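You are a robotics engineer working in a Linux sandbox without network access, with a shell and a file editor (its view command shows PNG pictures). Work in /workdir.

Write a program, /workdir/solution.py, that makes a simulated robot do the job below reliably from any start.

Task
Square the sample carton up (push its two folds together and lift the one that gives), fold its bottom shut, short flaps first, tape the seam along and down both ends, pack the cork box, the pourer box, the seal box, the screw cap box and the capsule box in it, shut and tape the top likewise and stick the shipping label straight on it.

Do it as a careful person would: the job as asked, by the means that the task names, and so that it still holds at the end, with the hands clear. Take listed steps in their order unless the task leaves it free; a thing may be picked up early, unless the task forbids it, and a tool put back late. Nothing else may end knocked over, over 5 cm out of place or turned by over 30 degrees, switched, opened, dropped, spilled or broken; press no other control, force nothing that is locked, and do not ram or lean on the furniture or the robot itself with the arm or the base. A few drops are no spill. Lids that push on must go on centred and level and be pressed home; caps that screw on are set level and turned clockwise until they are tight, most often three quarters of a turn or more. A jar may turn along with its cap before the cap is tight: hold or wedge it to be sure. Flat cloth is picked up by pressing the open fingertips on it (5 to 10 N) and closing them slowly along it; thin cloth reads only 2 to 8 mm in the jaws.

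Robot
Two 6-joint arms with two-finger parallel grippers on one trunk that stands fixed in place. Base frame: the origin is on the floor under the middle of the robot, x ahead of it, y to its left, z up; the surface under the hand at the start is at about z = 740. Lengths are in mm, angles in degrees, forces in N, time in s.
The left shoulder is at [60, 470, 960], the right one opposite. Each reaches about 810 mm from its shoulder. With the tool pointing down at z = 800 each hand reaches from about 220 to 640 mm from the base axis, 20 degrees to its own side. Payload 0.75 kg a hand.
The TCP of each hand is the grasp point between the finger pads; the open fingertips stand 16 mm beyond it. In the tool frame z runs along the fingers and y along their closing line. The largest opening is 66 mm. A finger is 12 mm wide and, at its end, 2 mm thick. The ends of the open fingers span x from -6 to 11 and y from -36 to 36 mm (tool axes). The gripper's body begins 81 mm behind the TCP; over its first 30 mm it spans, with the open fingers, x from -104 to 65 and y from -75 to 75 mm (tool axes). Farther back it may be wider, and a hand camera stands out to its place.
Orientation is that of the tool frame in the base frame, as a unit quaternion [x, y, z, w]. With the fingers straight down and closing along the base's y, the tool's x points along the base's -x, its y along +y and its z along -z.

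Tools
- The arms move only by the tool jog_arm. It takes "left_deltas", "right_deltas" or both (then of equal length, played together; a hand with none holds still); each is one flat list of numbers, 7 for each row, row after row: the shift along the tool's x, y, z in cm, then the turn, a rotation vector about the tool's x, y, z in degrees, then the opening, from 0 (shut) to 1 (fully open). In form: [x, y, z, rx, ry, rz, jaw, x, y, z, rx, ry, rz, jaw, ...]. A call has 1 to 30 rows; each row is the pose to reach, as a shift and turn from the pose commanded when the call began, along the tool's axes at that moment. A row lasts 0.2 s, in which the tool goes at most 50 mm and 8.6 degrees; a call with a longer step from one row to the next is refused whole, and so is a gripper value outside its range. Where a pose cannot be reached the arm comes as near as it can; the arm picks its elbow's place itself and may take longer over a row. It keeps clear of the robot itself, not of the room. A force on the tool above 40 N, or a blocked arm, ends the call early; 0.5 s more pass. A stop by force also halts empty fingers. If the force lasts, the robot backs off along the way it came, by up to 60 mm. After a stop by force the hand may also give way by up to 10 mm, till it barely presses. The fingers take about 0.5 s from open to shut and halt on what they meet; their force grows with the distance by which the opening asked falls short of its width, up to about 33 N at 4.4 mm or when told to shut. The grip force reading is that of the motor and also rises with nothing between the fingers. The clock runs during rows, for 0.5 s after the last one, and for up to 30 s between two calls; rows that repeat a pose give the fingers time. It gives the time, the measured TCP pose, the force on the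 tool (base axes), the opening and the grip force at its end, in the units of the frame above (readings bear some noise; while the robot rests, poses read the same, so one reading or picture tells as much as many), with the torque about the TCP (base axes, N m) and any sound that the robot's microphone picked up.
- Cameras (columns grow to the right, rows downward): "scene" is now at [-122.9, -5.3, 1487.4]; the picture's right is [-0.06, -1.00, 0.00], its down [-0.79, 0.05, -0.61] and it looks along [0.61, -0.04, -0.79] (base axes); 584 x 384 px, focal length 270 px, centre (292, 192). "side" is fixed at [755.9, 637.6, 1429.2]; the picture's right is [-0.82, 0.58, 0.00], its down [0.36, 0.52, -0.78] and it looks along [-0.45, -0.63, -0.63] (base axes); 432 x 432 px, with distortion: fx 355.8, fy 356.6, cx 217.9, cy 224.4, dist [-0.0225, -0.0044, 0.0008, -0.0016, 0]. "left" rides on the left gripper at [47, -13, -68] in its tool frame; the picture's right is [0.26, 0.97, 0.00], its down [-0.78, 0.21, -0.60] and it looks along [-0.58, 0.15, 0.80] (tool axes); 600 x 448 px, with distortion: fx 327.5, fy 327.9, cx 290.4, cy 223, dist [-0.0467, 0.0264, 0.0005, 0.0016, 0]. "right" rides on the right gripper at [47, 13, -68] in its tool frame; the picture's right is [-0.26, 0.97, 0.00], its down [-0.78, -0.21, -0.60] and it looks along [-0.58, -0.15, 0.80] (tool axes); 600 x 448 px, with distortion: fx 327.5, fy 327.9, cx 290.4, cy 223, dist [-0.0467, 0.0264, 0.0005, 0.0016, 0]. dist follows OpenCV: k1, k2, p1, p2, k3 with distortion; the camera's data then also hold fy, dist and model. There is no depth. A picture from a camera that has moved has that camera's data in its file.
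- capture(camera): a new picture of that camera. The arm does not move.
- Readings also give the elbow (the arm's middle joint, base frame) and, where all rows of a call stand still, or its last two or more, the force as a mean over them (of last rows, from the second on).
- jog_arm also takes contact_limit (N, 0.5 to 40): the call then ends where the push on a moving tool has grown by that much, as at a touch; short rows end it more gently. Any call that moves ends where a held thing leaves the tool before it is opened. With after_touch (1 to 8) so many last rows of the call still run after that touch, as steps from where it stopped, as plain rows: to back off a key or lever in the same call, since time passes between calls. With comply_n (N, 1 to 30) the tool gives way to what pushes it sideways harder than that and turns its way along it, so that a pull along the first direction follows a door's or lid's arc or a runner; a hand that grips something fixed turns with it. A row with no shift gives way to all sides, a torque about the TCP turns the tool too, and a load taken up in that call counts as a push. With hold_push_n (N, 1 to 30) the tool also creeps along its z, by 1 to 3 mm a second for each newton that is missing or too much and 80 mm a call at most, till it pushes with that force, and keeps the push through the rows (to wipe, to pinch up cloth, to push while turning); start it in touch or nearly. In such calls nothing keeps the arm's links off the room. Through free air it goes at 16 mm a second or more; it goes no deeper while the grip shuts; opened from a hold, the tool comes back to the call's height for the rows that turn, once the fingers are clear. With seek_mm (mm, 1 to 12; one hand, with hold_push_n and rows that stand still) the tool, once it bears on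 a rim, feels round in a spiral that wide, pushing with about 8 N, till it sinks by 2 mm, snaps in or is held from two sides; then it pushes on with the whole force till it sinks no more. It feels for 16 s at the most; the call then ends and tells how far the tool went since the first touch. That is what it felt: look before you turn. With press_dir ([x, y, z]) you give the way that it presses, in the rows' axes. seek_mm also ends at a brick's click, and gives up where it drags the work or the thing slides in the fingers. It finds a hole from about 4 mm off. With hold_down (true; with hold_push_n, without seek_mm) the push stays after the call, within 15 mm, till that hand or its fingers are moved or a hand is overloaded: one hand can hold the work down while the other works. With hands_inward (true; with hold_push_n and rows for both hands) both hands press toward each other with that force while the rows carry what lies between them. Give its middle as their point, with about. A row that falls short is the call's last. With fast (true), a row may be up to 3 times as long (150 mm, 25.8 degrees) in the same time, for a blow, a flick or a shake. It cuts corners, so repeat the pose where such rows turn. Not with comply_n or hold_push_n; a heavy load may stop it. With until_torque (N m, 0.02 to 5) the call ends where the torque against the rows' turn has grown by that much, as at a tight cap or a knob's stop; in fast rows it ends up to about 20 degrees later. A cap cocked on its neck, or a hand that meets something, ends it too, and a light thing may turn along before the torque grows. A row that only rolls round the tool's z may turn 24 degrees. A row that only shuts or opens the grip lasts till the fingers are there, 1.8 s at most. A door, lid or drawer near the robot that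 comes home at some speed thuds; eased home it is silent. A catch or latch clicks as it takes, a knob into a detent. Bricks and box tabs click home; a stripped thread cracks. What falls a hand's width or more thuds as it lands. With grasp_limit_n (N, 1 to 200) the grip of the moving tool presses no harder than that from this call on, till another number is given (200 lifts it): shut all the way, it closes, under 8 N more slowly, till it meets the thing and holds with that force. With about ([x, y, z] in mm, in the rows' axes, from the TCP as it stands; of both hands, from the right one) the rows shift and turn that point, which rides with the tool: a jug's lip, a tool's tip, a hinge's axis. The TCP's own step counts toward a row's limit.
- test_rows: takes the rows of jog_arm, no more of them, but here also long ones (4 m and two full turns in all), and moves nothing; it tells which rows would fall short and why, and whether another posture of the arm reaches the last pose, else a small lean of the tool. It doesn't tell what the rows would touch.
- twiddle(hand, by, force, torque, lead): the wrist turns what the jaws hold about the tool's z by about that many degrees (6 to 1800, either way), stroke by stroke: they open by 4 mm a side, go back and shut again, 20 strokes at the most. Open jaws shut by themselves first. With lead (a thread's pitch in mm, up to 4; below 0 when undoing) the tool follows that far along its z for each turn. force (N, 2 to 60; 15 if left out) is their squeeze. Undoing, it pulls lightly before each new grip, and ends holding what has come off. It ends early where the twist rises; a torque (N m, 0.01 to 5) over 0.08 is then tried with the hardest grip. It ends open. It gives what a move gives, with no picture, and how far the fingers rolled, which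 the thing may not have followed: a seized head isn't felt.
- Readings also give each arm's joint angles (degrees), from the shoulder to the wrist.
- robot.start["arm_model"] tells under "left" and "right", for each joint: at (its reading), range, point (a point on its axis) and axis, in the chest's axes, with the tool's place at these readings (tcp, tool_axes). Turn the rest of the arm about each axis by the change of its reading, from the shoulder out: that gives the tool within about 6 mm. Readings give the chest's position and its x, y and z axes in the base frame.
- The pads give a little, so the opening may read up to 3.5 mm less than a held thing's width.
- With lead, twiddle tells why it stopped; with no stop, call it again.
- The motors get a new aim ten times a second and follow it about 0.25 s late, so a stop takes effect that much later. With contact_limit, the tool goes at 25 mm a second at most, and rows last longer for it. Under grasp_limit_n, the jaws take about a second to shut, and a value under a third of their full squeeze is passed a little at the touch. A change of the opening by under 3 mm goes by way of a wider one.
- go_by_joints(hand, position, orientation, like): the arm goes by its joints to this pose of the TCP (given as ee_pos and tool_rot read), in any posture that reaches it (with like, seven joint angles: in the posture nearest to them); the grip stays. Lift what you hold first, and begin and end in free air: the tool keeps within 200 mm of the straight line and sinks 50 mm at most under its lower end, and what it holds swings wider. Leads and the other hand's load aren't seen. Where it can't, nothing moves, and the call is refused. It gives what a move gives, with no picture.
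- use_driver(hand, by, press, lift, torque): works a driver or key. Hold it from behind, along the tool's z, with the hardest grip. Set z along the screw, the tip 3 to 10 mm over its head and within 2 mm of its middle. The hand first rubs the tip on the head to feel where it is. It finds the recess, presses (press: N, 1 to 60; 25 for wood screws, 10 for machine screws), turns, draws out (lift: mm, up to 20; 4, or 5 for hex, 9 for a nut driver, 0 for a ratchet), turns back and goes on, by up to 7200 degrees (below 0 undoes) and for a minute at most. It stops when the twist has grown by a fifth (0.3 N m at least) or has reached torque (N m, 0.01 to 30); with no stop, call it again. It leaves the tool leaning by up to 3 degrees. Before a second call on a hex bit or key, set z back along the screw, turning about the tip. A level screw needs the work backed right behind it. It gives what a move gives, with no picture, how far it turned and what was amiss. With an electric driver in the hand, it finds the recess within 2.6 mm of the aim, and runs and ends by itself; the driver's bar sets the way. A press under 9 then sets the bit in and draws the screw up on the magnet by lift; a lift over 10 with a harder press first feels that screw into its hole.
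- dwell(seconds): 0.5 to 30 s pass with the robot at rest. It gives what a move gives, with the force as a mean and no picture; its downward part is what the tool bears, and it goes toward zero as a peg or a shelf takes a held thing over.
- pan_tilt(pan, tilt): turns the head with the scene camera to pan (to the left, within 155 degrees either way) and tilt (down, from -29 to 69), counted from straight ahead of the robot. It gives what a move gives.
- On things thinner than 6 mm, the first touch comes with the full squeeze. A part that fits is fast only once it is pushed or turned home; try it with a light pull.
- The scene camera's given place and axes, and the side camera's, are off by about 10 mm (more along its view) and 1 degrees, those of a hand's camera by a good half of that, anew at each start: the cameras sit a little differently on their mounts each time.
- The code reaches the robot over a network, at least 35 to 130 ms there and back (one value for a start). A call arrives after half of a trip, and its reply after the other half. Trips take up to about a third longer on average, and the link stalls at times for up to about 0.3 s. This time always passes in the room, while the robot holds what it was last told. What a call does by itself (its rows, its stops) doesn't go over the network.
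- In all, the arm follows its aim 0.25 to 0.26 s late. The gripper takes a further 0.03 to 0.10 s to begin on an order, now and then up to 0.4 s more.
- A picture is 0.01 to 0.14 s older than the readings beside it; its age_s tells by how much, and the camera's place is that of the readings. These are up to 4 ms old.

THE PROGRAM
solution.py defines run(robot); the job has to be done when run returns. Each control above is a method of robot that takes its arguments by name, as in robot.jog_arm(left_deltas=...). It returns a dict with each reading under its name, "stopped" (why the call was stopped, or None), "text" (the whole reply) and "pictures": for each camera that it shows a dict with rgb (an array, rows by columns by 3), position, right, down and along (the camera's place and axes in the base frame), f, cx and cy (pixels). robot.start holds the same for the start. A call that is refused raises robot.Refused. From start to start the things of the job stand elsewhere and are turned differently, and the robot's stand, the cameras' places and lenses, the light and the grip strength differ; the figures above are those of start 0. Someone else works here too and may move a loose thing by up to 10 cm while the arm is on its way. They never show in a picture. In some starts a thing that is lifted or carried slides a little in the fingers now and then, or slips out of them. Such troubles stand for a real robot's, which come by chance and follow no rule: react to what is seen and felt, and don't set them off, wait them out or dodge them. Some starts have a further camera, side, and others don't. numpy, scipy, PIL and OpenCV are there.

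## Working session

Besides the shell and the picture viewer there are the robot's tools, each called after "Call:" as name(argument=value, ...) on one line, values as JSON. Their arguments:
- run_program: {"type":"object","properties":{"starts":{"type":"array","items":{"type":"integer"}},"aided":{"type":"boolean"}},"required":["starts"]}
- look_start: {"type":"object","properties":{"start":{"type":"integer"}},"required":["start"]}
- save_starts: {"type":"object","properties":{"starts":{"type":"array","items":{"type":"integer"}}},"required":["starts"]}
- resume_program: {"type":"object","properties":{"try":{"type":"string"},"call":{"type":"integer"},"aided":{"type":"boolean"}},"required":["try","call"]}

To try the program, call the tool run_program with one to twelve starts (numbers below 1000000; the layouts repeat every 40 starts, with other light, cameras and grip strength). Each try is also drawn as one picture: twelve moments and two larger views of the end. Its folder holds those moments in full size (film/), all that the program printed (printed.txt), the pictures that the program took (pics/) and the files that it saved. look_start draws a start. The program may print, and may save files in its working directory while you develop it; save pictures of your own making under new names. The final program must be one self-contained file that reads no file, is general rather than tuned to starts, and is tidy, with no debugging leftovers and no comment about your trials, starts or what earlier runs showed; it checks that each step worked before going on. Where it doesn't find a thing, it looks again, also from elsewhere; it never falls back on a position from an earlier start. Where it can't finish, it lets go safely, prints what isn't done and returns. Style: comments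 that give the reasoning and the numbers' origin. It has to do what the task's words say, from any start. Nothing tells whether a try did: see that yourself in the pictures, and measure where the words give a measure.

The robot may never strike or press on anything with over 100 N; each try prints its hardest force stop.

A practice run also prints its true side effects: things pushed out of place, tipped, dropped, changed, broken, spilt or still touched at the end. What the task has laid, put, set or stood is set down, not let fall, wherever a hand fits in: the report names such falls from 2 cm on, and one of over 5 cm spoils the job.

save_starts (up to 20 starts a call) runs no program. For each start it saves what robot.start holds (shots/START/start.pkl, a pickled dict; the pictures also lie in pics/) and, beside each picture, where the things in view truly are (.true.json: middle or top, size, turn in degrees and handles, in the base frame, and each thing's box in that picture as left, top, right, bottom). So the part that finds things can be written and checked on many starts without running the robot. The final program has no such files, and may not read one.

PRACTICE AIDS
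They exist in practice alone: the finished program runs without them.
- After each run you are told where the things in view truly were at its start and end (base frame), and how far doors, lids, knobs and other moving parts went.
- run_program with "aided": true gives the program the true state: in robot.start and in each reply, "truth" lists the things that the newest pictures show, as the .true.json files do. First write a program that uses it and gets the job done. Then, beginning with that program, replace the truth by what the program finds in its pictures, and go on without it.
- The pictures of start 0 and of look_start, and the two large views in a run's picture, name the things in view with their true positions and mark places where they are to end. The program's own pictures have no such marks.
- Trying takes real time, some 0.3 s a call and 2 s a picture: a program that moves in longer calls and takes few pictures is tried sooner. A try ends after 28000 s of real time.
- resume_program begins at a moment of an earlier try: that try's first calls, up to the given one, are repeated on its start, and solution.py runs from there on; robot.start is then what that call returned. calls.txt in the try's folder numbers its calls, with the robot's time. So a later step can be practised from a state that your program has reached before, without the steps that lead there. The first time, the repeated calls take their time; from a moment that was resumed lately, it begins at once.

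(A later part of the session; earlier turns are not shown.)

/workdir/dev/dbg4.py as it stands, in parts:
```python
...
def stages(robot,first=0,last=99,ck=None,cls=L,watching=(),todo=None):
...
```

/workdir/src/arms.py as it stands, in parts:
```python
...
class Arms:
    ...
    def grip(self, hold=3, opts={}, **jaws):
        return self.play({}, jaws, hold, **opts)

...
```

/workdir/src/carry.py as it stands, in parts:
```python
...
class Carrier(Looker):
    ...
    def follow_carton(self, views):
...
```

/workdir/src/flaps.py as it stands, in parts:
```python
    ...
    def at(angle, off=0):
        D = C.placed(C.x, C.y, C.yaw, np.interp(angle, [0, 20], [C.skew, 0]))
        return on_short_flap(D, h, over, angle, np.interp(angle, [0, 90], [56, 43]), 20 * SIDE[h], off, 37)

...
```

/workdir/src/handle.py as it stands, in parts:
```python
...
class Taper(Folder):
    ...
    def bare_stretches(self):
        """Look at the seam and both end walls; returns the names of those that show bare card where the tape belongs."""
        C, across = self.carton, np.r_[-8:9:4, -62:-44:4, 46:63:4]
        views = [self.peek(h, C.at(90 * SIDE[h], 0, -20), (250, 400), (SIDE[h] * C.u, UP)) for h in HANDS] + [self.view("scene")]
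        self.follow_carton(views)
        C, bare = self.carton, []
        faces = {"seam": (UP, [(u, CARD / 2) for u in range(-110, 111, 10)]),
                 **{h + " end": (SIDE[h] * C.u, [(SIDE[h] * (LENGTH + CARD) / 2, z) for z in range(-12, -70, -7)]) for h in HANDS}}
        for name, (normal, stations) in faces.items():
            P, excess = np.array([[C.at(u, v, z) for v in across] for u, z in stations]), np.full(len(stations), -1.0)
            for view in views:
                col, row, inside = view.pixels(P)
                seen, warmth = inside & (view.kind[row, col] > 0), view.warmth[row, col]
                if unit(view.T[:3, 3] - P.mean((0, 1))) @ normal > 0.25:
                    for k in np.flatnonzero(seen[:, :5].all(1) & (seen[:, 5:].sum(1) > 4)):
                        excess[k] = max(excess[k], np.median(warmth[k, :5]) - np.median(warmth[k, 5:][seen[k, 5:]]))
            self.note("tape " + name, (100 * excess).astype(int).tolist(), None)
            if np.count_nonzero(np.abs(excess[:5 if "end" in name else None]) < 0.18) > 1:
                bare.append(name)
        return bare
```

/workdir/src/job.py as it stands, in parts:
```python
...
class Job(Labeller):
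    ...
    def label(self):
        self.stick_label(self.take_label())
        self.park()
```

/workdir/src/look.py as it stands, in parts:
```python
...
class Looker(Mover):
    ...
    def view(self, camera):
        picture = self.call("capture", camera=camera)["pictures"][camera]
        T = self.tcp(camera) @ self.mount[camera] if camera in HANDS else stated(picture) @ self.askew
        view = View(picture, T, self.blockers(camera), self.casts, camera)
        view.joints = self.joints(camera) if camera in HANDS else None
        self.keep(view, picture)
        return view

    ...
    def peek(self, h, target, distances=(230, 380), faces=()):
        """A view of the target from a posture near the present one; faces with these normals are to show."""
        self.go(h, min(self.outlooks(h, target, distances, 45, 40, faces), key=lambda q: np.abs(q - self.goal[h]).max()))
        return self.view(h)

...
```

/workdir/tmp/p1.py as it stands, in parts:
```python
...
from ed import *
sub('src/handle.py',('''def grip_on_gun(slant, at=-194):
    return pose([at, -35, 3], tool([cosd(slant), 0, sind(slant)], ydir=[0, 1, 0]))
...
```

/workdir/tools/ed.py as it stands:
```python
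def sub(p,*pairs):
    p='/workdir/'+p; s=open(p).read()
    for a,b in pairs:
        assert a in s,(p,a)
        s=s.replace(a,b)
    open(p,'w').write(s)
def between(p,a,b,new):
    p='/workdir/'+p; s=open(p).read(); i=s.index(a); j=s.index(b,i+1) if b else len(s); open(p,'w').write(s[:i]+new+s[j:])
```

```bash
cd /workdir && paste <(sed -n 296,312p runs/083_start10/calls.txt) <(sed -n 296,312p runs/084_start10/calls.txt); echo; paste <(sed -n 534,542p runs/083_start10/calls.txt) <(sed -n 534,542p runs/084_start10/calls.txt); head -3 runs/084_start10/calls.txt; cat runs/083_start10/log.txt | grep -n "REPLY" | head -30
```

```text
296 462.1 s jog_arm	296 462.1 s jog_arm
297 462.2 s capture	297 462.2 s capture
298 467.2 s jog_arm	298 467.2 s jog_arm
299 467.2 s capture	299 467.2 s capture
300 475.4 s jog_arm	300 475.4 s jog_arm
301 481.9 s jog_arm	301 481.9 s jog_arm
302 483.5 s jog_arm	302 483.3 s jog_arm
303 485.4 s jog_arm	303 485.2 s jog_arm
304 486.8 s jog_arm	304 486.6 s jog_arm
305 488.2 s jog_arm	305 487.9 s jog_arm
306 488.3 s capture	306 488.0 s capture
307 488.4 s capture	307 488.1 s capture
308 491.3 s jog_arm	308 491.0 s jog_arm
309 491.4 s capture	309 491.1 s capture
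310 491.4 s capture	310 491.1 s capture
311 491.5 s capture	311 491.2 s capture
312 494.1 s jog_arm	312 493.8 s jog_arm

534 887.1 s jog_arm	534 886.1 s jog_arm
535 887.1 s capture	535 886.1 s capture
536 889.8 s jog_arm	536 888.8 s jog_arm
537 889.8 s capture	537 888.9 s capture
538 889.9 s capture	538 889.0 s capture
	539 889.0 s capture
	540 889.1 s capture
	541 895.6 s jog_arm
	542 896.5 s jog_arm
1 0.1 s capture
2 0.1 s capture
3 1.5 s pan_tilt
14:265 REPLY None ['heard: rip']
17:267 REPLY None ['heard: rip']
19:269 REPLY None ['heard: rip']
22:272 REPLY None ['heard: rip']
25:275 REPLY None ['heard: rip']
28:278 REPLY None ['heard: rip']
32:284 REPLY None ['heard: rip']
34:286 REPLY None ['heard: rip, rip']
37:290 REPLY None ['heard: rip']
40:294 REPLY None ['heard: snap']
132:487 REPLY None ['heard: rip, snap, rip']
134:489 REPLY None ['heard: rip']
136:491 REPLY None ['heard: rip']
139:494 REPLY None ['heard: rip']
142:497 REPLY None ['heard: rip']
145:500 REPLY None ['heard: rip, rip']
149:506 REPLY None ['heard: rip']
151:508 REPLY None ['heard: rip, rip']
154:512 REPLY None ['heard: rip']
156:514 REPLY None ['heard: snap, rip']
158:516 REPLY None ['heard: snap']
```

```bash
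cd /workdir && cat src/square.py src/sight.py; cat dev/dbg2.py; cat tools/lg.sh
```

```text
from pack import *

# (angle of the short walls, roll of the carton onto its lower inner fold)
OPENING = [(2, 0), (9, 0), (20, 0), (32, 0), (47, 0), (62, 0), (70, 5), (80, 11), (90, 17), (100, 23), (115, 32), (130, 42),
           (115, 32), (100, 22), (86, 12), (72, 4), (62, 0)]
FOLD_STYLES = {"left": [(v, lean, over) for lean in (0, 12, -12, 24) for v in (-10, -35) for over in (0, 1)],
               "right": [(v, 0, over) for v in (-10, -35) for over in (0, 1)]}
SQUEEZE_AT = {"left": 122.0, "right": 138.0}
RAISE_STYLES = {h: [(tilt, roll, pitch, last) for pitch in pitches for tilt in (25, 10, 38, 0) for last in (30, 18, 42) for roll in (180, 0)]
                for h, pitches in (("left", (0,)), ("right", (0, 15, 30)))}

def folds(angle, roll):
    R = ry(np.radians(roll))
    return {"left": [120, 0, HINGE] + R @ [-240, 0, 0], "right": [120, 0, HINGE] + R @ [170 * cosd(angle), 0, 170 * sind(angle)]}

def at_fold(F, h, style, angle=2, roll=0, out=0, up=0):
    """The shut fingers' leading edge at this hand's fold, the hand leaning away from the carton."""
    v, lean, over = style
    if h == "left":
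        R = rx(np.radians(lean)) @ ry(-np.radians(max(21, angle - roll - 32))) @ aimed(0, 90, 180 * over)
        edge = dict(x=9 if R[0, 0] > 0 else -1.5)
    else:
        R = ry(np.radians(30)) @ aimed(90, 90, 180 * over)
        edge = dict(x=4, y=-2 * np.sign(R[0, 1]))
    return F @ tip_at(folds(angle, roll)[h] + [SIDE[h] * out, v, up], R, **edge)

def fold_way(F, h, style):
    return [at_fold(F, h, style, out=12, up=45), at_fold(F, h, style, out=10)] + [at_fold(F, h, style, *step) for step in OPENING]

def lying_middle(F):
    return F @ pose([0, 0, HINGE + 85], rx(np.pi / 2))

def squeezing(F, h, tilt, roll, pitch, angle, out):
    """The clasp on the lying carton, whose short walls stand at this angle; the left hand's lower tip and the right hand's tips follow their walls."""
    r = SQUEEZE_AT[h] - 33 * (h == "left")
    T = clasp(h, lying_middle(F), tilt, roll, out)
    T = swung(T, T[:3, 3] + 16 * T[:3, 2], F[:3, 1], -SIDE[h] * pitch)
    return shifted(T, F[:3, :3] @ [r * cosd(angle), 0, r * (sind(angle) - 1) + SQUEEZE_AT[h] - 85])

def rising(F, C):
    """The middle of the carton on its way from lying at F to standing as C."""
    a, b, yaw = lying_middle(F), middle(C), heading(F[:3, 0])
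    frames = [a]
    for f, z in zip(np.linspace(0, 1, 11), (150, 168, 174, 176, 176, 176, 174, 170, 166, 160, 152)):
        g = np.clip(1.4 * f - 0.4, 0, 1)
        frames.append(pose([*(a[:2, 3] + g * (b[:2, 3] - a[:2, 3])), TABLE + z], yawed(yaw + g * (C.yaw - yaw)) @ rx(np.pi / 2 * (1 - f))))
    return frames + [b]

def raise_way(F, C, h, style, angle=55):
    tilt, roll, pitch, last = style
    steps = [(angle - 8, 24, 0), (angle - 3, 8, 0)] + list(zip(np.linspace(angle, 90, 5), (0, 0, 0, 0, -1), (0.5, 1.5, 2.5, 4, SQUEEZE)))
    way, frames = [Stop(squeezing(F, h, tilt, roll, pitch, a, out), -SIDE[h] * force * F[:3, 0]) for a, out, force in steps], rising(F, C)
    for M, t in zip(frames[1:], np.linspace(tilt, last, len(frames) - 1)):
        way.append(Stop(M @ inv(frames[0]) @ squeezing(F, h, t, roll, pitch, 90, -1), -SIDE[h] * SQUEEZE * M[:3, 0]))
    return way + [Stop(shifted(way[-1].pose, out * SIDE[h] * C.u), FREE) for out in (3, 31)]

def drag_way(h, start, end, style):
    """The shut fingertips pressed on top of the flat carton while it goes from one place to the other."""
    v, azimuth, pitch, roll = style
    point = [-95, v, 8.5] if h == "left" else [190, v, 13.5]
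    places = [apply(on_table(x), point) for x in np.linspace(start, end, 5)]
    way = [tip_at(p, aimed(heading(p - SHOULDER[h]) + azimuth, pitch, roll)) for p in places]
    return [shifted(way[0], 45 * UP), *way, shifted(way[-1], 45 * UP)]

DRAG_STYLES = [(v, azimuth, pitch, roll) for pitch in (65, 50, 80, 40) for v in (0, -35) for azimuth in (0, -25, 25) for roll in (180, 0)]

class Squarer(Packer):
    def best_fold(self, F, h, room):
        return best_of(FOLD_STYLES[h], lambda style, floor: self.rate(h, fold_way(F, h, style), hand_points(0, 20), room, floor))

    def best_raise(self, F, h, room, angle=52):
        return best_of(RAISE_STYLES[h], lambda style, floor: self.rate(h, poses_of(raise_way(F, self.folding, h, style, angle)), hand_points(66 * CLASP[h]), room, floor))

    def rate_flat(self, x, floor):
        """The reserve for squaring the carton at this place, and for getting it there."""
        F, now, room = on_table(x), self.where["flat carton"], self.room(["flat carton", *BOXES])
        fixtures = Blocks([block for name in ("gun", "label", "leaflet") for block in self.things[name]])
        apart = [fixtures.distance(skin(bulk("flat carton", y), 30)) for y in np.linspace(now, x, 5)]
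        value = min(apart[-1] - 12, self.inside_table(apply(F, corners((-120, 290), (-50, 50), (0,)))) - 10, 99 if min(apart) > min(apart[0] - 2, 8) else -50)
        tube = skin([(pose([0, 0, 0]), [LENGTH, WIDTH + 4, LONG_WALL + 2 * FLAP])], 40)
        checks = [lambda: min(fixtures.distance(apply(M, tube)) for M in rising(F, self.folding)) - 10]
        checks += [lambda h=h, best=best: best(F, h, room)[0] for best in (self.best_fold, self.best_raise) for h in ("right", "left")]
        return least(value, floor, checks)

    def flat_place(self):
        """The place nearest to where it lies at which the carton can be squared, and the reserve there."""
        now = self.where["flat carton"]
        places = [np.array(x, float) for x in product(range(340, 470, 20), range(-220, -40, 20), range(-100, -69, 10))]
        value, x = best_of([now] + sorted(places, key=lambda x: travel(x, now) + 3 * abs(x[2] - now[2])), self.rate_flat, 10)
        self.note("square the carton", x, value)
        if value < -2:
            raise Stuck("there is no way to square the carton")
        return x, value

    def follow_flat(self, views):
        return self.follow("flat carton", "right", views)

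    def flat_frame(self):
        return on_table(self.where["flat carton"])

    def drag(self, end):
        def plan():
            way, room = lambda h, style: drag_way(h, self.where["flat carton"], end, style), self.room(["flat carton"])
            return {h: way(h, self.choose("drag the carton", DRAG_STYLES, lambda o, floor: self.rate(h, way(h, o), hand_points(0, 20), room, floor))) for h in HANDS}

        ways = self.approach(plan, dict(left=0.0, right=0.0), self.flat_frame, self.follow_flat)
        moves = {h: ways[h][-2][:3, 3] - ways[h][1][:3, 3] for h in HANDS}
        pull = {h: 2.2 * move / max(np.linalg.norm(move), 10) for h, move in moves.items()}
        self.lead("the flat carton", **{h: [ways[h][1], Stop(push=-4 * UP), Stop(push=-4 * UP + pull[h]), *ways[h][2:-1], Stop(push=-4 * UP), Stop(push=FREE), ways[h][-1]]
                                        for h in HANDS}, step=10, deg=4)
        self.put("flat carton", end)
        self.follow_flat(self.glance(*HANDS))

    def tips(self, style):
        """Where the two leading edges are, by the readings."""
        return {h: (self.tcp(h) @ inv(at_fold(np.eye(4), h, style[h])) @ [*folds(2, 0)[h] + [0, style[h][0], 0], 1])[:3] for h in HANDS}

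    def crack_open(self, height):
        """Push the folds together and lift the right one; returns the frame of the carton as it then lies between the fingers, or None if it stays flat."""
        style = {}

        def plan():
            for h in HANDS:
                style[h] = self.best_fold(self.flat_frame(), h, self.room(["flat carton"]))[1]
            return {h: fold_way(self.flat_frame(), h, style[h])[:1] for h in HANDS}

        self.approach(plan, dict(left=0.0, right=0.0), self.flat_frame, self.follow_flat)
        F = self.flat_frame()
        way = lambda h, *step, **kw: at_fold(F, h, style[h], *step, **kw)
        # With the trailing edge on the table, the leading one is 3.8 mm (left) or 2 mm (right) above it: that tells the true heights.
        self.lead("the way to the folds", **{h: way(h, out=12, up=6 - 7.5 * (h == "right")) for h in HANDS}, step=12)
        self.move(**{h: Stop(way(h, out=12, up=-2.5 - 7.5 * (h == "right")), -2 * UP) for h in HANDS}, step=2.5, hold=1)
        error = {h: min(tip[2] - TABLE - (3.8 if h == "left" else 2.0), 3) for h, tip in self.tips(style).items()}
        up = {"left": error["left"] + 0.3, "right": error["right"] + height - 9.6}
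        self.lead("the table", **{h: Stop(way(h, out=11, up=up[h]), FREE) for h in HANDS}, step=6)
        self.lead("the folds", **{h: way(h, out=4, up=up[h]) for h in HANDS}, step=4)
        self.settle(*HANDS, tol=0.45)
        self.note("heights", (error, {h: apply(inv(F), tip).round(1) for h, tip in self.tips(style).items()}))
        squeeze = lambda h, force, angle: Stop(way(h, angle, up=up[h]), -SIDE[h] * force * F[:3, 0])
        span = lambda: np.linalg.norm(np.subtract(*self.tips(style).values()))
        tell = lambda what: self.note(what, {h: apply(inv(F), tip).round(1) for h, tip in self.tips(style).items()}, span())
        for force in (3, 8, 14, 20):
            self.lead("the folds", **{h: squeeze(h, force, 2) for h in HANDS}, step=3)
            tell(f"force {force}")
            flat = span()
            if flat < 401:
                break
        else:
            self.watch("squeezed")
            self.lead("the folds", **{h: [squeeze(h, 20, 9), squeeze(h, 14, 20)] for h in HANDS}, step=5)
            tell("lifted")
            self.watch("lifted")
            if 3.5 < flat - span() < 20:
                return F, style, up
            self.lead("the folds", **{h: squeeze(h, 10, 2) for h in HANDS}, step=10)
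        self.lead("the folds", **{h: [squeeze(h, 0, 2), way(h, out=12), way(h, out=12, up=45)] for h in HANDS}, step=10)

    def open_up(self):
        """Open the tube and bend its folds on to 130 degrees, so that they stay about half open by themselves."""
        for height in (11, 11, 10.4, 11.6, 11, 9.8, 12.2, 11):
            opened = self.crack_open(height)
            if opened:
                break
        else:
            raise Stuck("the flat carton does not open")
        F, style, up = opened
        stops = {h: [] for h in HANDS}
        for h, (angle, roll) in product(HANDS, OPENING[3:]):
            ends = folds(angle, roll)
            force = np.interp(angle, [32, 62], [7, 3]) * SIDE[h] * F[:3, :3] @ unit(ends["left"] - ends["right"])
            stops[h].append(Stop(at_fold(F, h, style[h], angle, roll, out=3, up=up[h]), force))
        for part in (slice(0, 3), slice(3, 6), slice(6, 9), slice(9, 13), slice(13, None)):
            self.lead("the carton", **{h: stops[h][part] for h in HANDS}, step=12, deg=4)
            self.watch("rolling")
        self.lead("the carton", **{h: [Stop(shifted(self.want(h), 18 * SIDE[h] * F[:3, 0]), FREE), shifted(self.want(h), F[:3, :3] @ [45 * SIDE[h], 0, 45])] for h in HANDS}, step=12)
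        self.gape = 55.0
        self.follow_lying(self.glance(*HANDS))

    def follow_lying(self, views):
        old = self.where["flat carton"]
        fit = self.fit_carton(views, lambda x: lying_blocks(x[0]), [[*old, self.gape + off] for off in (0, -10, 10, -20)], [12])
        if fit.support < 0.5:
            raise Stuck("the carton is not lying as it should")
        self.where["flat carton"], self.gape = fit.x[:3], fit.x[3]
        self.things["flat carton"] = [(self.flat_frame() @ T, size) for T, size in lying_blocks(self.gape)]
        return travel(old, fit.x)

    def stand_up(self):
        """Squeeze the tube square between both hands and turn it bottom up."""
        def plan():
            F, room = self.flat_frame(), self.room(["flat carton"])
            return {h: raise_way(F, self.folding, h, self.best_raise(F, h, room, self.gape)[1], self.gape) for h in HANDS}

        ways = self.approach(plan, CLASP, self.flat_frame, self.follow_lying)
        for part, step in ((slice(0, 7), 8), (slice(7, 12), 16), (slice(12, -3), 16), (slice(-3, -2), 8), (slice(-2, None), 10)):
            self.lead("the carton", **{h: ways[h][part] for h in HANDS}, step=step, deg=5)
            self.watch("raising")
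        self.take("flat carton")
        self.place(self.folding)
        self.follow_carton(self.glance(*HANDS))
from body import *
import copy
import cv2
from collections import namedtuple
from itertools import product
from scipy.ndimage import map_coordinates
from scipy.optimize import least_squares

# Each colour as (log red/green, log blue/green), counted from the table's blue: that cancels the light and the camera's cast.
TINTS = (("table", 0, 0), ("table", -0.03, 0.07), ("white", 0.1, -0.14), ("white", 0.16, -0.2), ("card", 0.35, -0.49), ("card", 0.3, -0.4),
         ("tape", 0.55, -0.75), ("tape", 0.55, -1.0), ("red", 0.8, -0.2), ("red", 1.15, -0.25), ("yellow", 0.13, -0.8), ("yellow", 0.28, -1.1),
         ("green", -0.42, -0.45), ("blue", -0.22, 0.36))
KINDS = ("hidden", "dark", "grey", "table", "white", "card", "tape", "red", "yellow", "green", "blue")

Part = namedtuple("Part", "colours corners loose", defaults=((),))
Fit = namedtuple("Fit", "x support spread")

def corners(*ranges):
    return np.array(list(product(*ranges)), float)

def cuboid(size):
    return corners(*[(-s / 2, s / 2) for s in size])

def moved(T, parts):
    return [part._replace(corners=apply(T, part.corners)) for part in parts]

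def on_table(x, z=0):
    return pose([x[0], x[1], TABLE + z], yawed(x[2]))

class View:
    """A picture with its camera's pose and each pixel's kind. `blockers` are clusters of points on the robot, which hide what is behind them."""
    def __init__(self, picture, T, blockers, casts, camera):
        self.T, self.camera = T, camera
        self.focus, self.centre = np.array([picture["f"], picture.get("fy", picture["f"])]), np.array([picture["cx"], picture["cy"]])
        self.dist = picture.get("dist", (0, 0, 0, 0, 0))
        self.rgb = cv2.GaussianBlur(np.asarray(picture["rgb"], np.float32), (0, 0), 0.7)
        log = np.log(self.rgb + 4)
        tint, light = log[..., [0, 2]] - log[..., [1]], log[..., 1]
        px = self.pixels(np.stack(np.meshgrid(np.arange(270, 620, 6.0), np.arange(-750, 360, 6.0), TABLE), -1).reshape(-1, 3))
        t, l = (m[px[1], px[0]] for m in (tint, light))
        blue = px[2] & (np.abs(t[:, 1] - t[:, 0] - 0.3) < 0.22) & (l > 4.2)
        if camera not in casts and blue.sum() > 300:
            casts[camera] = np.median(t[blue], 0), np.median(l[blue])
        cast, level = casts.get(camera, ((-0.11, 0.12), 4.9))
        tint, self.light = tint - cast, log.max(2) - level - 0.12
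        self.warmth = tint[..., 0] - tint[..., 1]
        nearest = np.argmin([(tint[..., 0] - a) ** 2 + (tint[..., 1] - b) ** 2 for _, a, b in TINTS], 0)
        self.kind = np.array([KINDS.index(name) for name, *_ in TINTS], np.uint8)[nearest]
        self.kind[self.shows("white") & (self.light < -0.05)] = KINDS.index("grey")
        self.kind[(self.light < -1.35) | self.shows("grey", "table") & (self.light < -0.7)] = KINDS.index("dark")
< truncated lines 251-298 >
...ts' joint outline, as weights on their stacked corners, with the outward normal in the picture and the part's number."""
        V = np.vstack([part.corners for part in parts])
        c = (V - self.T[:3, 3]) @ self.T[:3, :3]
        if c[:, 2].min() < 10:
            return np.zeros((0, len(V))), np.zeros((0, 2)), np.zeros(0, int)
        flat, first = c[:, :2] / c[:, 2:] * self.focus, np.cumsum([0] + [len(part.corners) for part in parts])
        rings = [a + cv2.convexHull(flat[a:b].astype(np.float32), returnPoints=False)[:, 0] for a, b in zip(first, first[1:])]
        sides = []
        for ring in rings:
            along = flat[np.roll(ring, -1)] - flat[ring]
            sides.append(along[:, ::-1] * [1, -1] / (np.linalg.norm(along, axis=1, keepdims=True) + 1e-9))
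        weights, normals, owners = [np.zeros((0, len(V)))], [], []
        for k, (ring, outward) in enumerate(zip(rings, sides)):
            for i, j, normal in zip(ring, np.roll(ring, -1), outward):
                if i - first[k] in parts[k].loose or j - first[k] in parts[k].loose:
                    continue
                n = int(min(np.linalg.norm(flat[i] - flat[j]), np.linalg.norm(V[i] - V[j])) / 3.5 + 0.5)
                W = np.zeros((n, len(V)))
                W[:, j] = (np.arange(n) + 0.5) / max(n, 1)
                W[:, i] = 1 - W[:, j]
                p = (W @ c)[:, :2] / (W @ c)[:, 2:] * self.focus + 0.05 * normal
                covered = [((p[:, None] - flat[other]) * s).sum(2).max(1) < 0 for other, s in zip(rings, sides)]
                W = W[~np.any(covered, 0)]
                weights.append(W)
                normals += [normal] * len(W)
                owners += [k] * len(W)
        return np.vstack(weights), np.reshape(normals, (-1, 2)), np.array(owners, int)

    def edges(self, parts, reach):
        """Look across the expected outline, `reach` mm either way, for the nearest place where the part's colour ends."""
        W, normals, owners = self.outline(parts)
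        V = np.vstack([part.corners for part in parts])
        expected, reach = self.project(W @ V), int(np.clip(reach * self.scale(V), 3, 70))
        steps = np.arange(-reach - 4, reach + 5)
        col, row, inside = self.within(expected[:, None] + steps[:, None] * normals[:, None])
        kind = self.kind[row, col] * inside
        own = np.array([[name in part.colours for name in KINDS] for part in parts])[owners[:, None], kind]
        other, at = ~own & (kind > 0), np.arange(3, len(steps) - 4)
        ends = own[:, at] & own[:, at - 1] & own[:, at - 2] & ~own[:, at + 1] & other[:, at + 2] & other[:, at + 3] & (kind[:, at + 4] > 0)
        in_sight = (kind[:, reach + 1:reach + 9] > 0).all(1)
        found = ends.any(1)
        rough = steps[at[np.argmin(np.abs(steps[at] + 0.5) + 999 * ~ends, 1)]] + 0.5
        # The edge lies where the colour is halfway from the inner to the outer one, which blur does not shift.
        fine = np.linspace(-3, 3, 13)
        line = expected[:, None] + (rough[:, None] + fine)[..., None] * normals[:, None]
        rgb = np.stack([map_coordinates(self.rgb[..., c], (line[..., 1], line[..., 0]), order=1, mode="nearest") for c in range(3)], -1)
        rgb -= 0.7 * rgb.mean(2, keepdims=True)
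        step = rgb[:, :2].mean(1) - rgb[:, -2:].mean(1)
        level = np.einsum("ijk,ik->ij", rgb - rgb[:, -2:].mean(1, keepdims=True), step) / ((step ** 2).sum(1, keepdims=True) + 1e-6)
        at_edge = expected + (rough - 3.25 + 0.5 * np.clip(3 * level - 1, 0, 1).sum(1))[:, None] * normals
        return W[found], normals[found], at_edge[found], np.count_nonzero(in_sight | found)

def refine(views, shape, x, leeway, reaches=(15, 6, 2.5), cameras=None):
    """Fit x so that the outline of shape(x) lies on the pictures' edges. leeway: how far each number may be off; cameras(x): their poses, where x holds these too."""
    x = first = np.array(x, float)
    stack = lambda x: np.vstack([part.corners for part in shape(x)])
    for reach in reaches:
        for view, T in zip(views, cameras(x) if cameras else ()):
            view.T = T
        found = [view.edges(shape(x), reach) for view in views]
        scale = np.concatenate([np.full(len(W), view.scale(stack(x))) for view, (W, *_) in zip(views, found)])

        def misfit(x):
            V, poses = stack(x), cameras(x) if cameras else [view.T for view in views]
            return np.concatenate([((view.project(W @ V, T) - px) * normals).sum(1) for view, T, (W, normals, px, _) in zip(views, poses, found)])

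        # Neighbouring edge points err alike, so each counts as if it were 2.5 pixels uncertain.
        soft = np.maximum(reach * scale / 4, 1.0)
        tamed = lambda r: np.sign(r) * soft * np.sqrt(np.log1p((r / soft) ** 2)) / 2.5
        result = least_squares(lambda x: np.r_[tamed(misfit(x)), (x - first) / leeway], x, x_scale=leeway, max_nfev=12)
        x = result.x
    support = np.count_nonzero(np.abs(misfit(x)) < np.maximum(1.6, 1.5 * scale)) / max(sum(count for *_, count in found), 14)
    return Fit(x, support, np.sqrt(np.diag(np.linalg.inv(result.jac.T @ result.jac))))

def candidates(views, parts, area, yaws, count):
    """Rough places (x, y, yaw) at which the thing's surface shows its own colour in most pictures, and the table's in none."""
    cell, (low, high) = 5.0, np.transpose(area)
    points = []
    for part in parts:
        V, rng = part.corners, np.random.default_rng(0)
        mix = np.vstack([np.eye(len(V)), rng.dirichlet(np.full(len(V), 1.2 / len(V)), 50)])
        P = V.mean(0) + 0.88 * (mix @ V - V.mean(0))
        levels = np.linspace(P[:, 2].min(), P[:, 2].max(), 2 + int(np.ptp(P[:, 2]) / 40))
        points += [(part.colours, levels[np.argmin(np.abs(levels - p[2]))], p[:2]) for p in P]
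    pad = int(max(np.linalg.norm(p) for *_, p in points) / cell) + 2
    size = ((high - low) / cell).astype(int) + 1
    grid = low + cell * (np.moveaxis(np.indices(size + 2 * pad), 0, -1) - pad)
    maps = {}
    for colours, z in {point[:2] for point in points}:
        worth = np.array([1.0 if kind in colours else 0 if kind == "hidden" else -1.0 if kind == "table" else -0.25 for kind in KINDS], np.float32)
        maps[colours, z] = sum(worth[view.kinds_at(np.dstack([grid, np.full(grid.shape[:2], TABLE + z)]))] for view in views)
    score = np.zeros((len(yaws), *size), np.float32)
    for k, yaw in enumerate(yaws):
        R = yawed(yaw)[:2, :2]
        for colours, z, p in points:
            i, j = np.round(R @ p / cell).astype(int) + pad
            score[k] += maps[colours, z][i:i + size[0], j:j + size[1]]
    for _ in range(count):
        k, i, j = np.unravel_index(score.argmax(), score.shape)
        if score[k, i, j] < 0.1 * len(points):
            return
        yield np.r_[low + cell * np.array([i, j]), yaws[k]]
        score[:, max(i - 7, 0):i + 8, max(j - 7, 0):j + 8] = -1

def find(views, parts, area, yaws, count=3, reaches=(18, 7, 2.5), around=()):
    """The best fit of a thing that stands on the table within this area, or None."""
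    best = None
    for x in candidates(views, [*parts, *around], area, yaws, count):
        fit = refine(views, lambda x: moved(on_table(x), parts), x, np.array([15, 15, 15.0]), reaches)
        best = fit if best is None or fit.support > best.support else best
        if best.support > 0.7:
            break
    return best
"""development helpers for the src/ modules: logging, checkpoints, truth"""
import sys; sys.path.insert(0,'/workdir/src')
import pickle, glob, os, time
from plan import *
np.set_printoptions(precision=2,suppress=True,linewidth=220,legacy='1.25')
CAL={8:{'right':([2.34,.14,-.35,-6.02,-.03,-.72],[1.65,3.24,.13,-.08,-.03,-.7]),'left':([.84,-.35,.45,-3.26,-1.66,.11],[.02,6.62,-6.75,-.18,-.38,.11])}}
TRUE={8:{'left':([1.05,-.52,.41,-3.25,-1.78,1.0],[-4.76,1.76,-.44]),'right':([1.88,.46,-.35,-6.0,-.01,-.85],[-2.11,4.27,0])}}
def recal(A,n=8):
    for h in HANDS: A.recalibrate(h,np.radians(TRUE[n][h][0]),np.array(TRUE[n][h][1]))
LOG=[]
def shot(A,cam,tag=''):
    r=A.call('capture',camera=cam); p=r['pictures'][cam]
    LOG.append(dict(n=A.calls,tag=tag,cam=cam,pic=p,q={h:A.joints(h) for h in HANDS},raw={h:A.read_joints(h) for h in HANDS},truth=r.get('truth'),op={h:A.opening(h) for h in HANDS}))
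    pickle.dump(LOG,open('log.pkl','wb'))
    return r
def save(A,name):
    robot=A.robot; A.robot=None; run=os.path.basename(os.getcwd())
    pickle.dump({**A.__dict__,'_sh':dict(SHOULDER)},open(f'/workdir/ck/{run}_{name}.pkl','wb')); A.robot=robot
    open("ck.txt","a").write(f"{run}_{name} call {A.calls} t {A.last[chr(116)]}\n")
def load(cls,robot,name):
    d=pickle.load(open(f'/workdir/ck/{name}.pkl','rb')); d=d if isinstance(d,dict) else d.__dict__
    st=robot.start
    if 'left_ee_pos' not in st: robot.start=d['last']
    A=cls(robot); SHOULDER.update(d.pop('_sh',{})); A.__dict__.update(d); A.robot=robot
    if 'left_ee_pos' in st: A.last=st
    return A
def push(A,h):
    q=A.joints(h); tau=STIFF*(q-A.goal[h])*1e3; J=jac(h,q); P=J[:3]+np.cross(J[3:].T,16*fk(h,q)[:3,2]).T
    w=np.array([1,1,1,.5,.5,.1])
    return np.linalg.lstsq(P.T*w[:,None],tau*w,rcond=None)[0]
def tube(wall,flaps):
    t=np.radians(wall); side=173*np.array([np.cos(t),0,np.sin(t)]); A,B=np.array([-122.,0,0]),np.array([122.,0,0]); out={}
    for name,a,b in (("front",A,B),("right",B,B+side),("back",B+side,A+side),("left",A+side,A)):
        x=unit(b-a); W=pose((a+b)/2,np.column_stack([x,[0,1,0],np.cross(x,[0,1,0])])); half=50.5 if name in('front','back') else 47.
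        out[name+' wall']=W[:3,3]
        for end,s in (("top",1),("bottom",-1)):
            out[f'{name} {end} flap']=(W@pose([0,s*half,0],rx(s*np.radians(flaps.get(f'{name} {end} flap',0))))@pose([0,s*43,0]))[:3,3]
    return out
def parts(truth): return {t['name'][14:] or 'front wall':t for t in truth if t['name'].startswith('sample carton') and 'centre' in t}
def true_frame(truth):
    """frame of the tube's middle: x from left to right wall, y toward the top, z front to back"""
    p=parts(truth); th=([p[k]['now'] for k in ('left wall','right wall') if k in p]+[180-p[k]['now'] for k in ('back wall',) if k in p]+[90])[0]
    fl={k:t['now'] for k,t in p.items() if k.endswith('flap')}; M=tube(th,fl); mid=(M['left wall']+M['right wall'])/2
    ks=[k for k in p if k in M]; assert len(ks)>2; a=np.array([M[k]-mid for k in ks]); b=np.array([p[k]['centre'] for k in ks],float)
    R=Rot.align_vectors(b-b.mean(0),a-a.mean(0))[0].as_matrix()
    return pose(b.mean(0)-R@a.mean(0),R),th,fl
def true_carton(truth):
    F,th,fl=true_frame(truth); up=F[2,1]>0; end='top' if up else 'bottom'
    names=['left','right']+(['back','front'] if up else ['front','back'])
    return Carton(F[0,3],F[1,3],heading(F[:3,0]),UPRIGHT if up else BOTTOM_UP,[fl.get(f'{n} {end} flap',-0.1) for n in names]),F,th
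BOX={'cork':(90,50,38),'pourer':(100,48,40),'seal':(70,45,34),'screw cap':(92,50,36),'capsule':(85,42,40)}
def true_things(A,truth):
    for t in truth:
        n=t['name']
        if n.endswith(' box'): A.things[n[:-4]]=[(pose(t['centre'],yawed(t['yaw'])),BOX[n[:-4]])]
        if n=='label feeder': A.things['feeder']=[(pose(t['centre'],yawed(t['yaw'])),[125,160,80])]
        if n=='leaflet': A.things['leaflet']=[(pose(t['centre'],yawed(t['yaw'])),t['size'])]
def state(A,tag,cam='scene'):
    r=shot(A,cam,tag); C,F,th=true_carton(r['truth'])
    print(A.calls,tag,*[f"{h[0]}F{push(A,h).round().astype(int).tolist()}".replace(' ','') for h in HANDS],f"c{F[:3,3].round().astype(int).tolist()} yaw {C.yaw:.1f} tilt {np.degrees(np.arccos(abs(F[2,1]))):.1f} th {th:.1f}",np.round(C.flaps).astype(int).tolist())
    return C,r
def gun_state(A,r,grip):
    for t in r['truth']:
        if 'gun' in t['name']:
            G=A.tcp('right')@inv(grip); c=apply(inv(G),t['centre'])-[-142,-52,0]
            return f"gun off {c.round()} op {A.opening('right')} F {push(A,'right').round()} e {gap(A.tcp('right'),A.want('right'))[1]:.1f}d"
    return f"no gun op {A.opening('right')} F {push(A,'right').round()}"
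def force_at(A,h):
    q=A.joints(h); tau=STIFF*(q-A.goal[h])*1e3; J=jac(h,q); R=fk(h,q)[:3,:3]; P=J[:3]+np.cross(J[3:].T,R@A.point[h]).T
    K=P@np.diag(1e-3/STIFF)@P.T
    return A.push[h]-np.linalg.solve(K,P@(q-A.goal[h]))
MOUNT={'left':pose([47,-13,-68],Rot.from_matrix(np.array([[.26,.97,0],[-.78,.21,-.6],[-.58,.15,.8]]).T).as_matrix()),'right':pose([47,13,-68],Rot.from_matrix(np.array([[-.26,.97,0],[-.78,-.21,-.6],[-.58,-.15,.8]]).T).as_matrix())}
def peek(A,h,target,az,els=(20,35,50),ds=(200,160,260),daz=(0,20,-20,40,-40)):
    def T(o):
        a,e,d,roll=o; R=aimed(az+a,e,roll)@rz(np.pi/2); return pose(np.asarray(target)-d*R[:,2],R)@inv(MOUNT[h])
    room=A.room(); sh=A.shape(h)
    o=A.choose('peek',[(a,e,d,r) for a in daz for e in els for d in ds for r in (0,180,90,-90)],lambda o,f:A.rate(h,[T(o)],sh,room,f,A.goal[OTHER[h]]),20)
    A.go(h,T(o)); return shot(A,h)
def true_boxes(A,truth):
    for t in truth:
        if t['name'].endswith(' box'): A.put(t['name'][:-4],pose(t['centre'],yawed(t['yaw'])))
def box_line(A,truth,names=None):
    C=A.carton; out=[]
    for t in truth:
        n=t['name'][:-4]
        if t['name'].endswith(' box') and (names is None or n in names): out.append(f"{n} {(apply(inv(C.T),t['centre'])+[0,0,C.rim]).round().astype(int).tolist()} y{wrap(t['yaw']-C.yaw,180):.0f} t{t['tilt']}")
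    return '; '.join(out)
def standing_carton(truth):
    t=[t for t in truth if t['name']=='sample carton'][0]; up=t['centre'][2]<835; p=parts(truth)
    c=np.array(t['centre'])+yawed(t['yaw'])[:,1]*(-86.5 if up else 86.5); end='top' if up else 'bottom'
    names=['left','right']+(['back','front'] if up else ['front','back'])
    return Carton(c[0],c[1],t['yaw'],UPRIGHT if up else BOTTOM_UP,[p.get(f'{n} {end} flap',{}).get('now',-0.4) for n in names]),t
def stand(A,tag,cam='scene'):
    r=shot(A,cam,tag); C,t=standing_carton(r['truth'])
    print(A.calls,tag,*[f"{h[0]}F{force_at(A,h).round().astype(int).tolist()}".replace(' ','') for h in HANDS],f"c({C.x:.0f},{C.y:.0f}) yaw {C.yaw:.0f} tilt {t['tilt']}",np.round(C.flaps).astype(int).tolist())
    return C,r
def true_gun(A,truth):
    from handle import lying,GUN
    t=[t for t in truth if 'gun' in t['name']][0]; G=lying(*t['centre'][:2],t['yaw'])@pose([142,52,0]); A.things['gun']=[(G@T,s) for T,s in GUN]; return G
def roller(A,tag):
    C,r=stand(A,tag); P=apply(inv(C.T),(A.tcp('right')@inv(A.gun))[:3,3]); W=apply(inv(C.T),(A.want('right')@inv(A.gun))[:3,3])
    print('      roller',P.round(),'want',W.round(),(force_at(A,'right')@C.T[:3,:3]).round(1),gun_state(A,r,A.gun)[:26],A.opening('right'))
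#!/bin/bash
# lg.sh RUN [from-stage-name] [exclude-regex]
for d in /workdir/runs/$1*; do echo "## $(basename $d)"; sed -n "/===== .*${2:-}/,\$p" $d/log.txt | grep -v "^  File\|^    [a-zA-Z^~]\|^Traceback\|^$" | grep -v "${3:-spot }" | sed 's/array//g; s/  */ /g; s/\[ /[/g' | cut -c1-${W:-170}; done
```

```bash
cd /workdir && python - <<'E'
import sys; sys.path.insert(0,'tools')
from ed import *
sub('src/square.py',("(11, 11, 10.4, 11.6, 11, 9.8, 12.2, 11)","(10.5, 10.5, 11, 10, 11.5, 10.5, 9.5, 12)"))
sub('src/handle.py',("""        views = [self.peek(h, C.at(90""","""        self.grip(left=1.0, right=1.0, hold=0)
        views = [self.peek(h, C.at(90"""))
sub('src/label.py',("""        def plan():
            room, shapes""","""        self.follow_carton([self.view("scene")])

        def plan():
            room, shapes"""))
E
cat > solution.py <<'E'
import sys; sys.path.insert(0,'/workdir/dev')
from dbg4 import *
def run(robot): stages(robot,watching=('all',))
E
```

```text
(no output)
```

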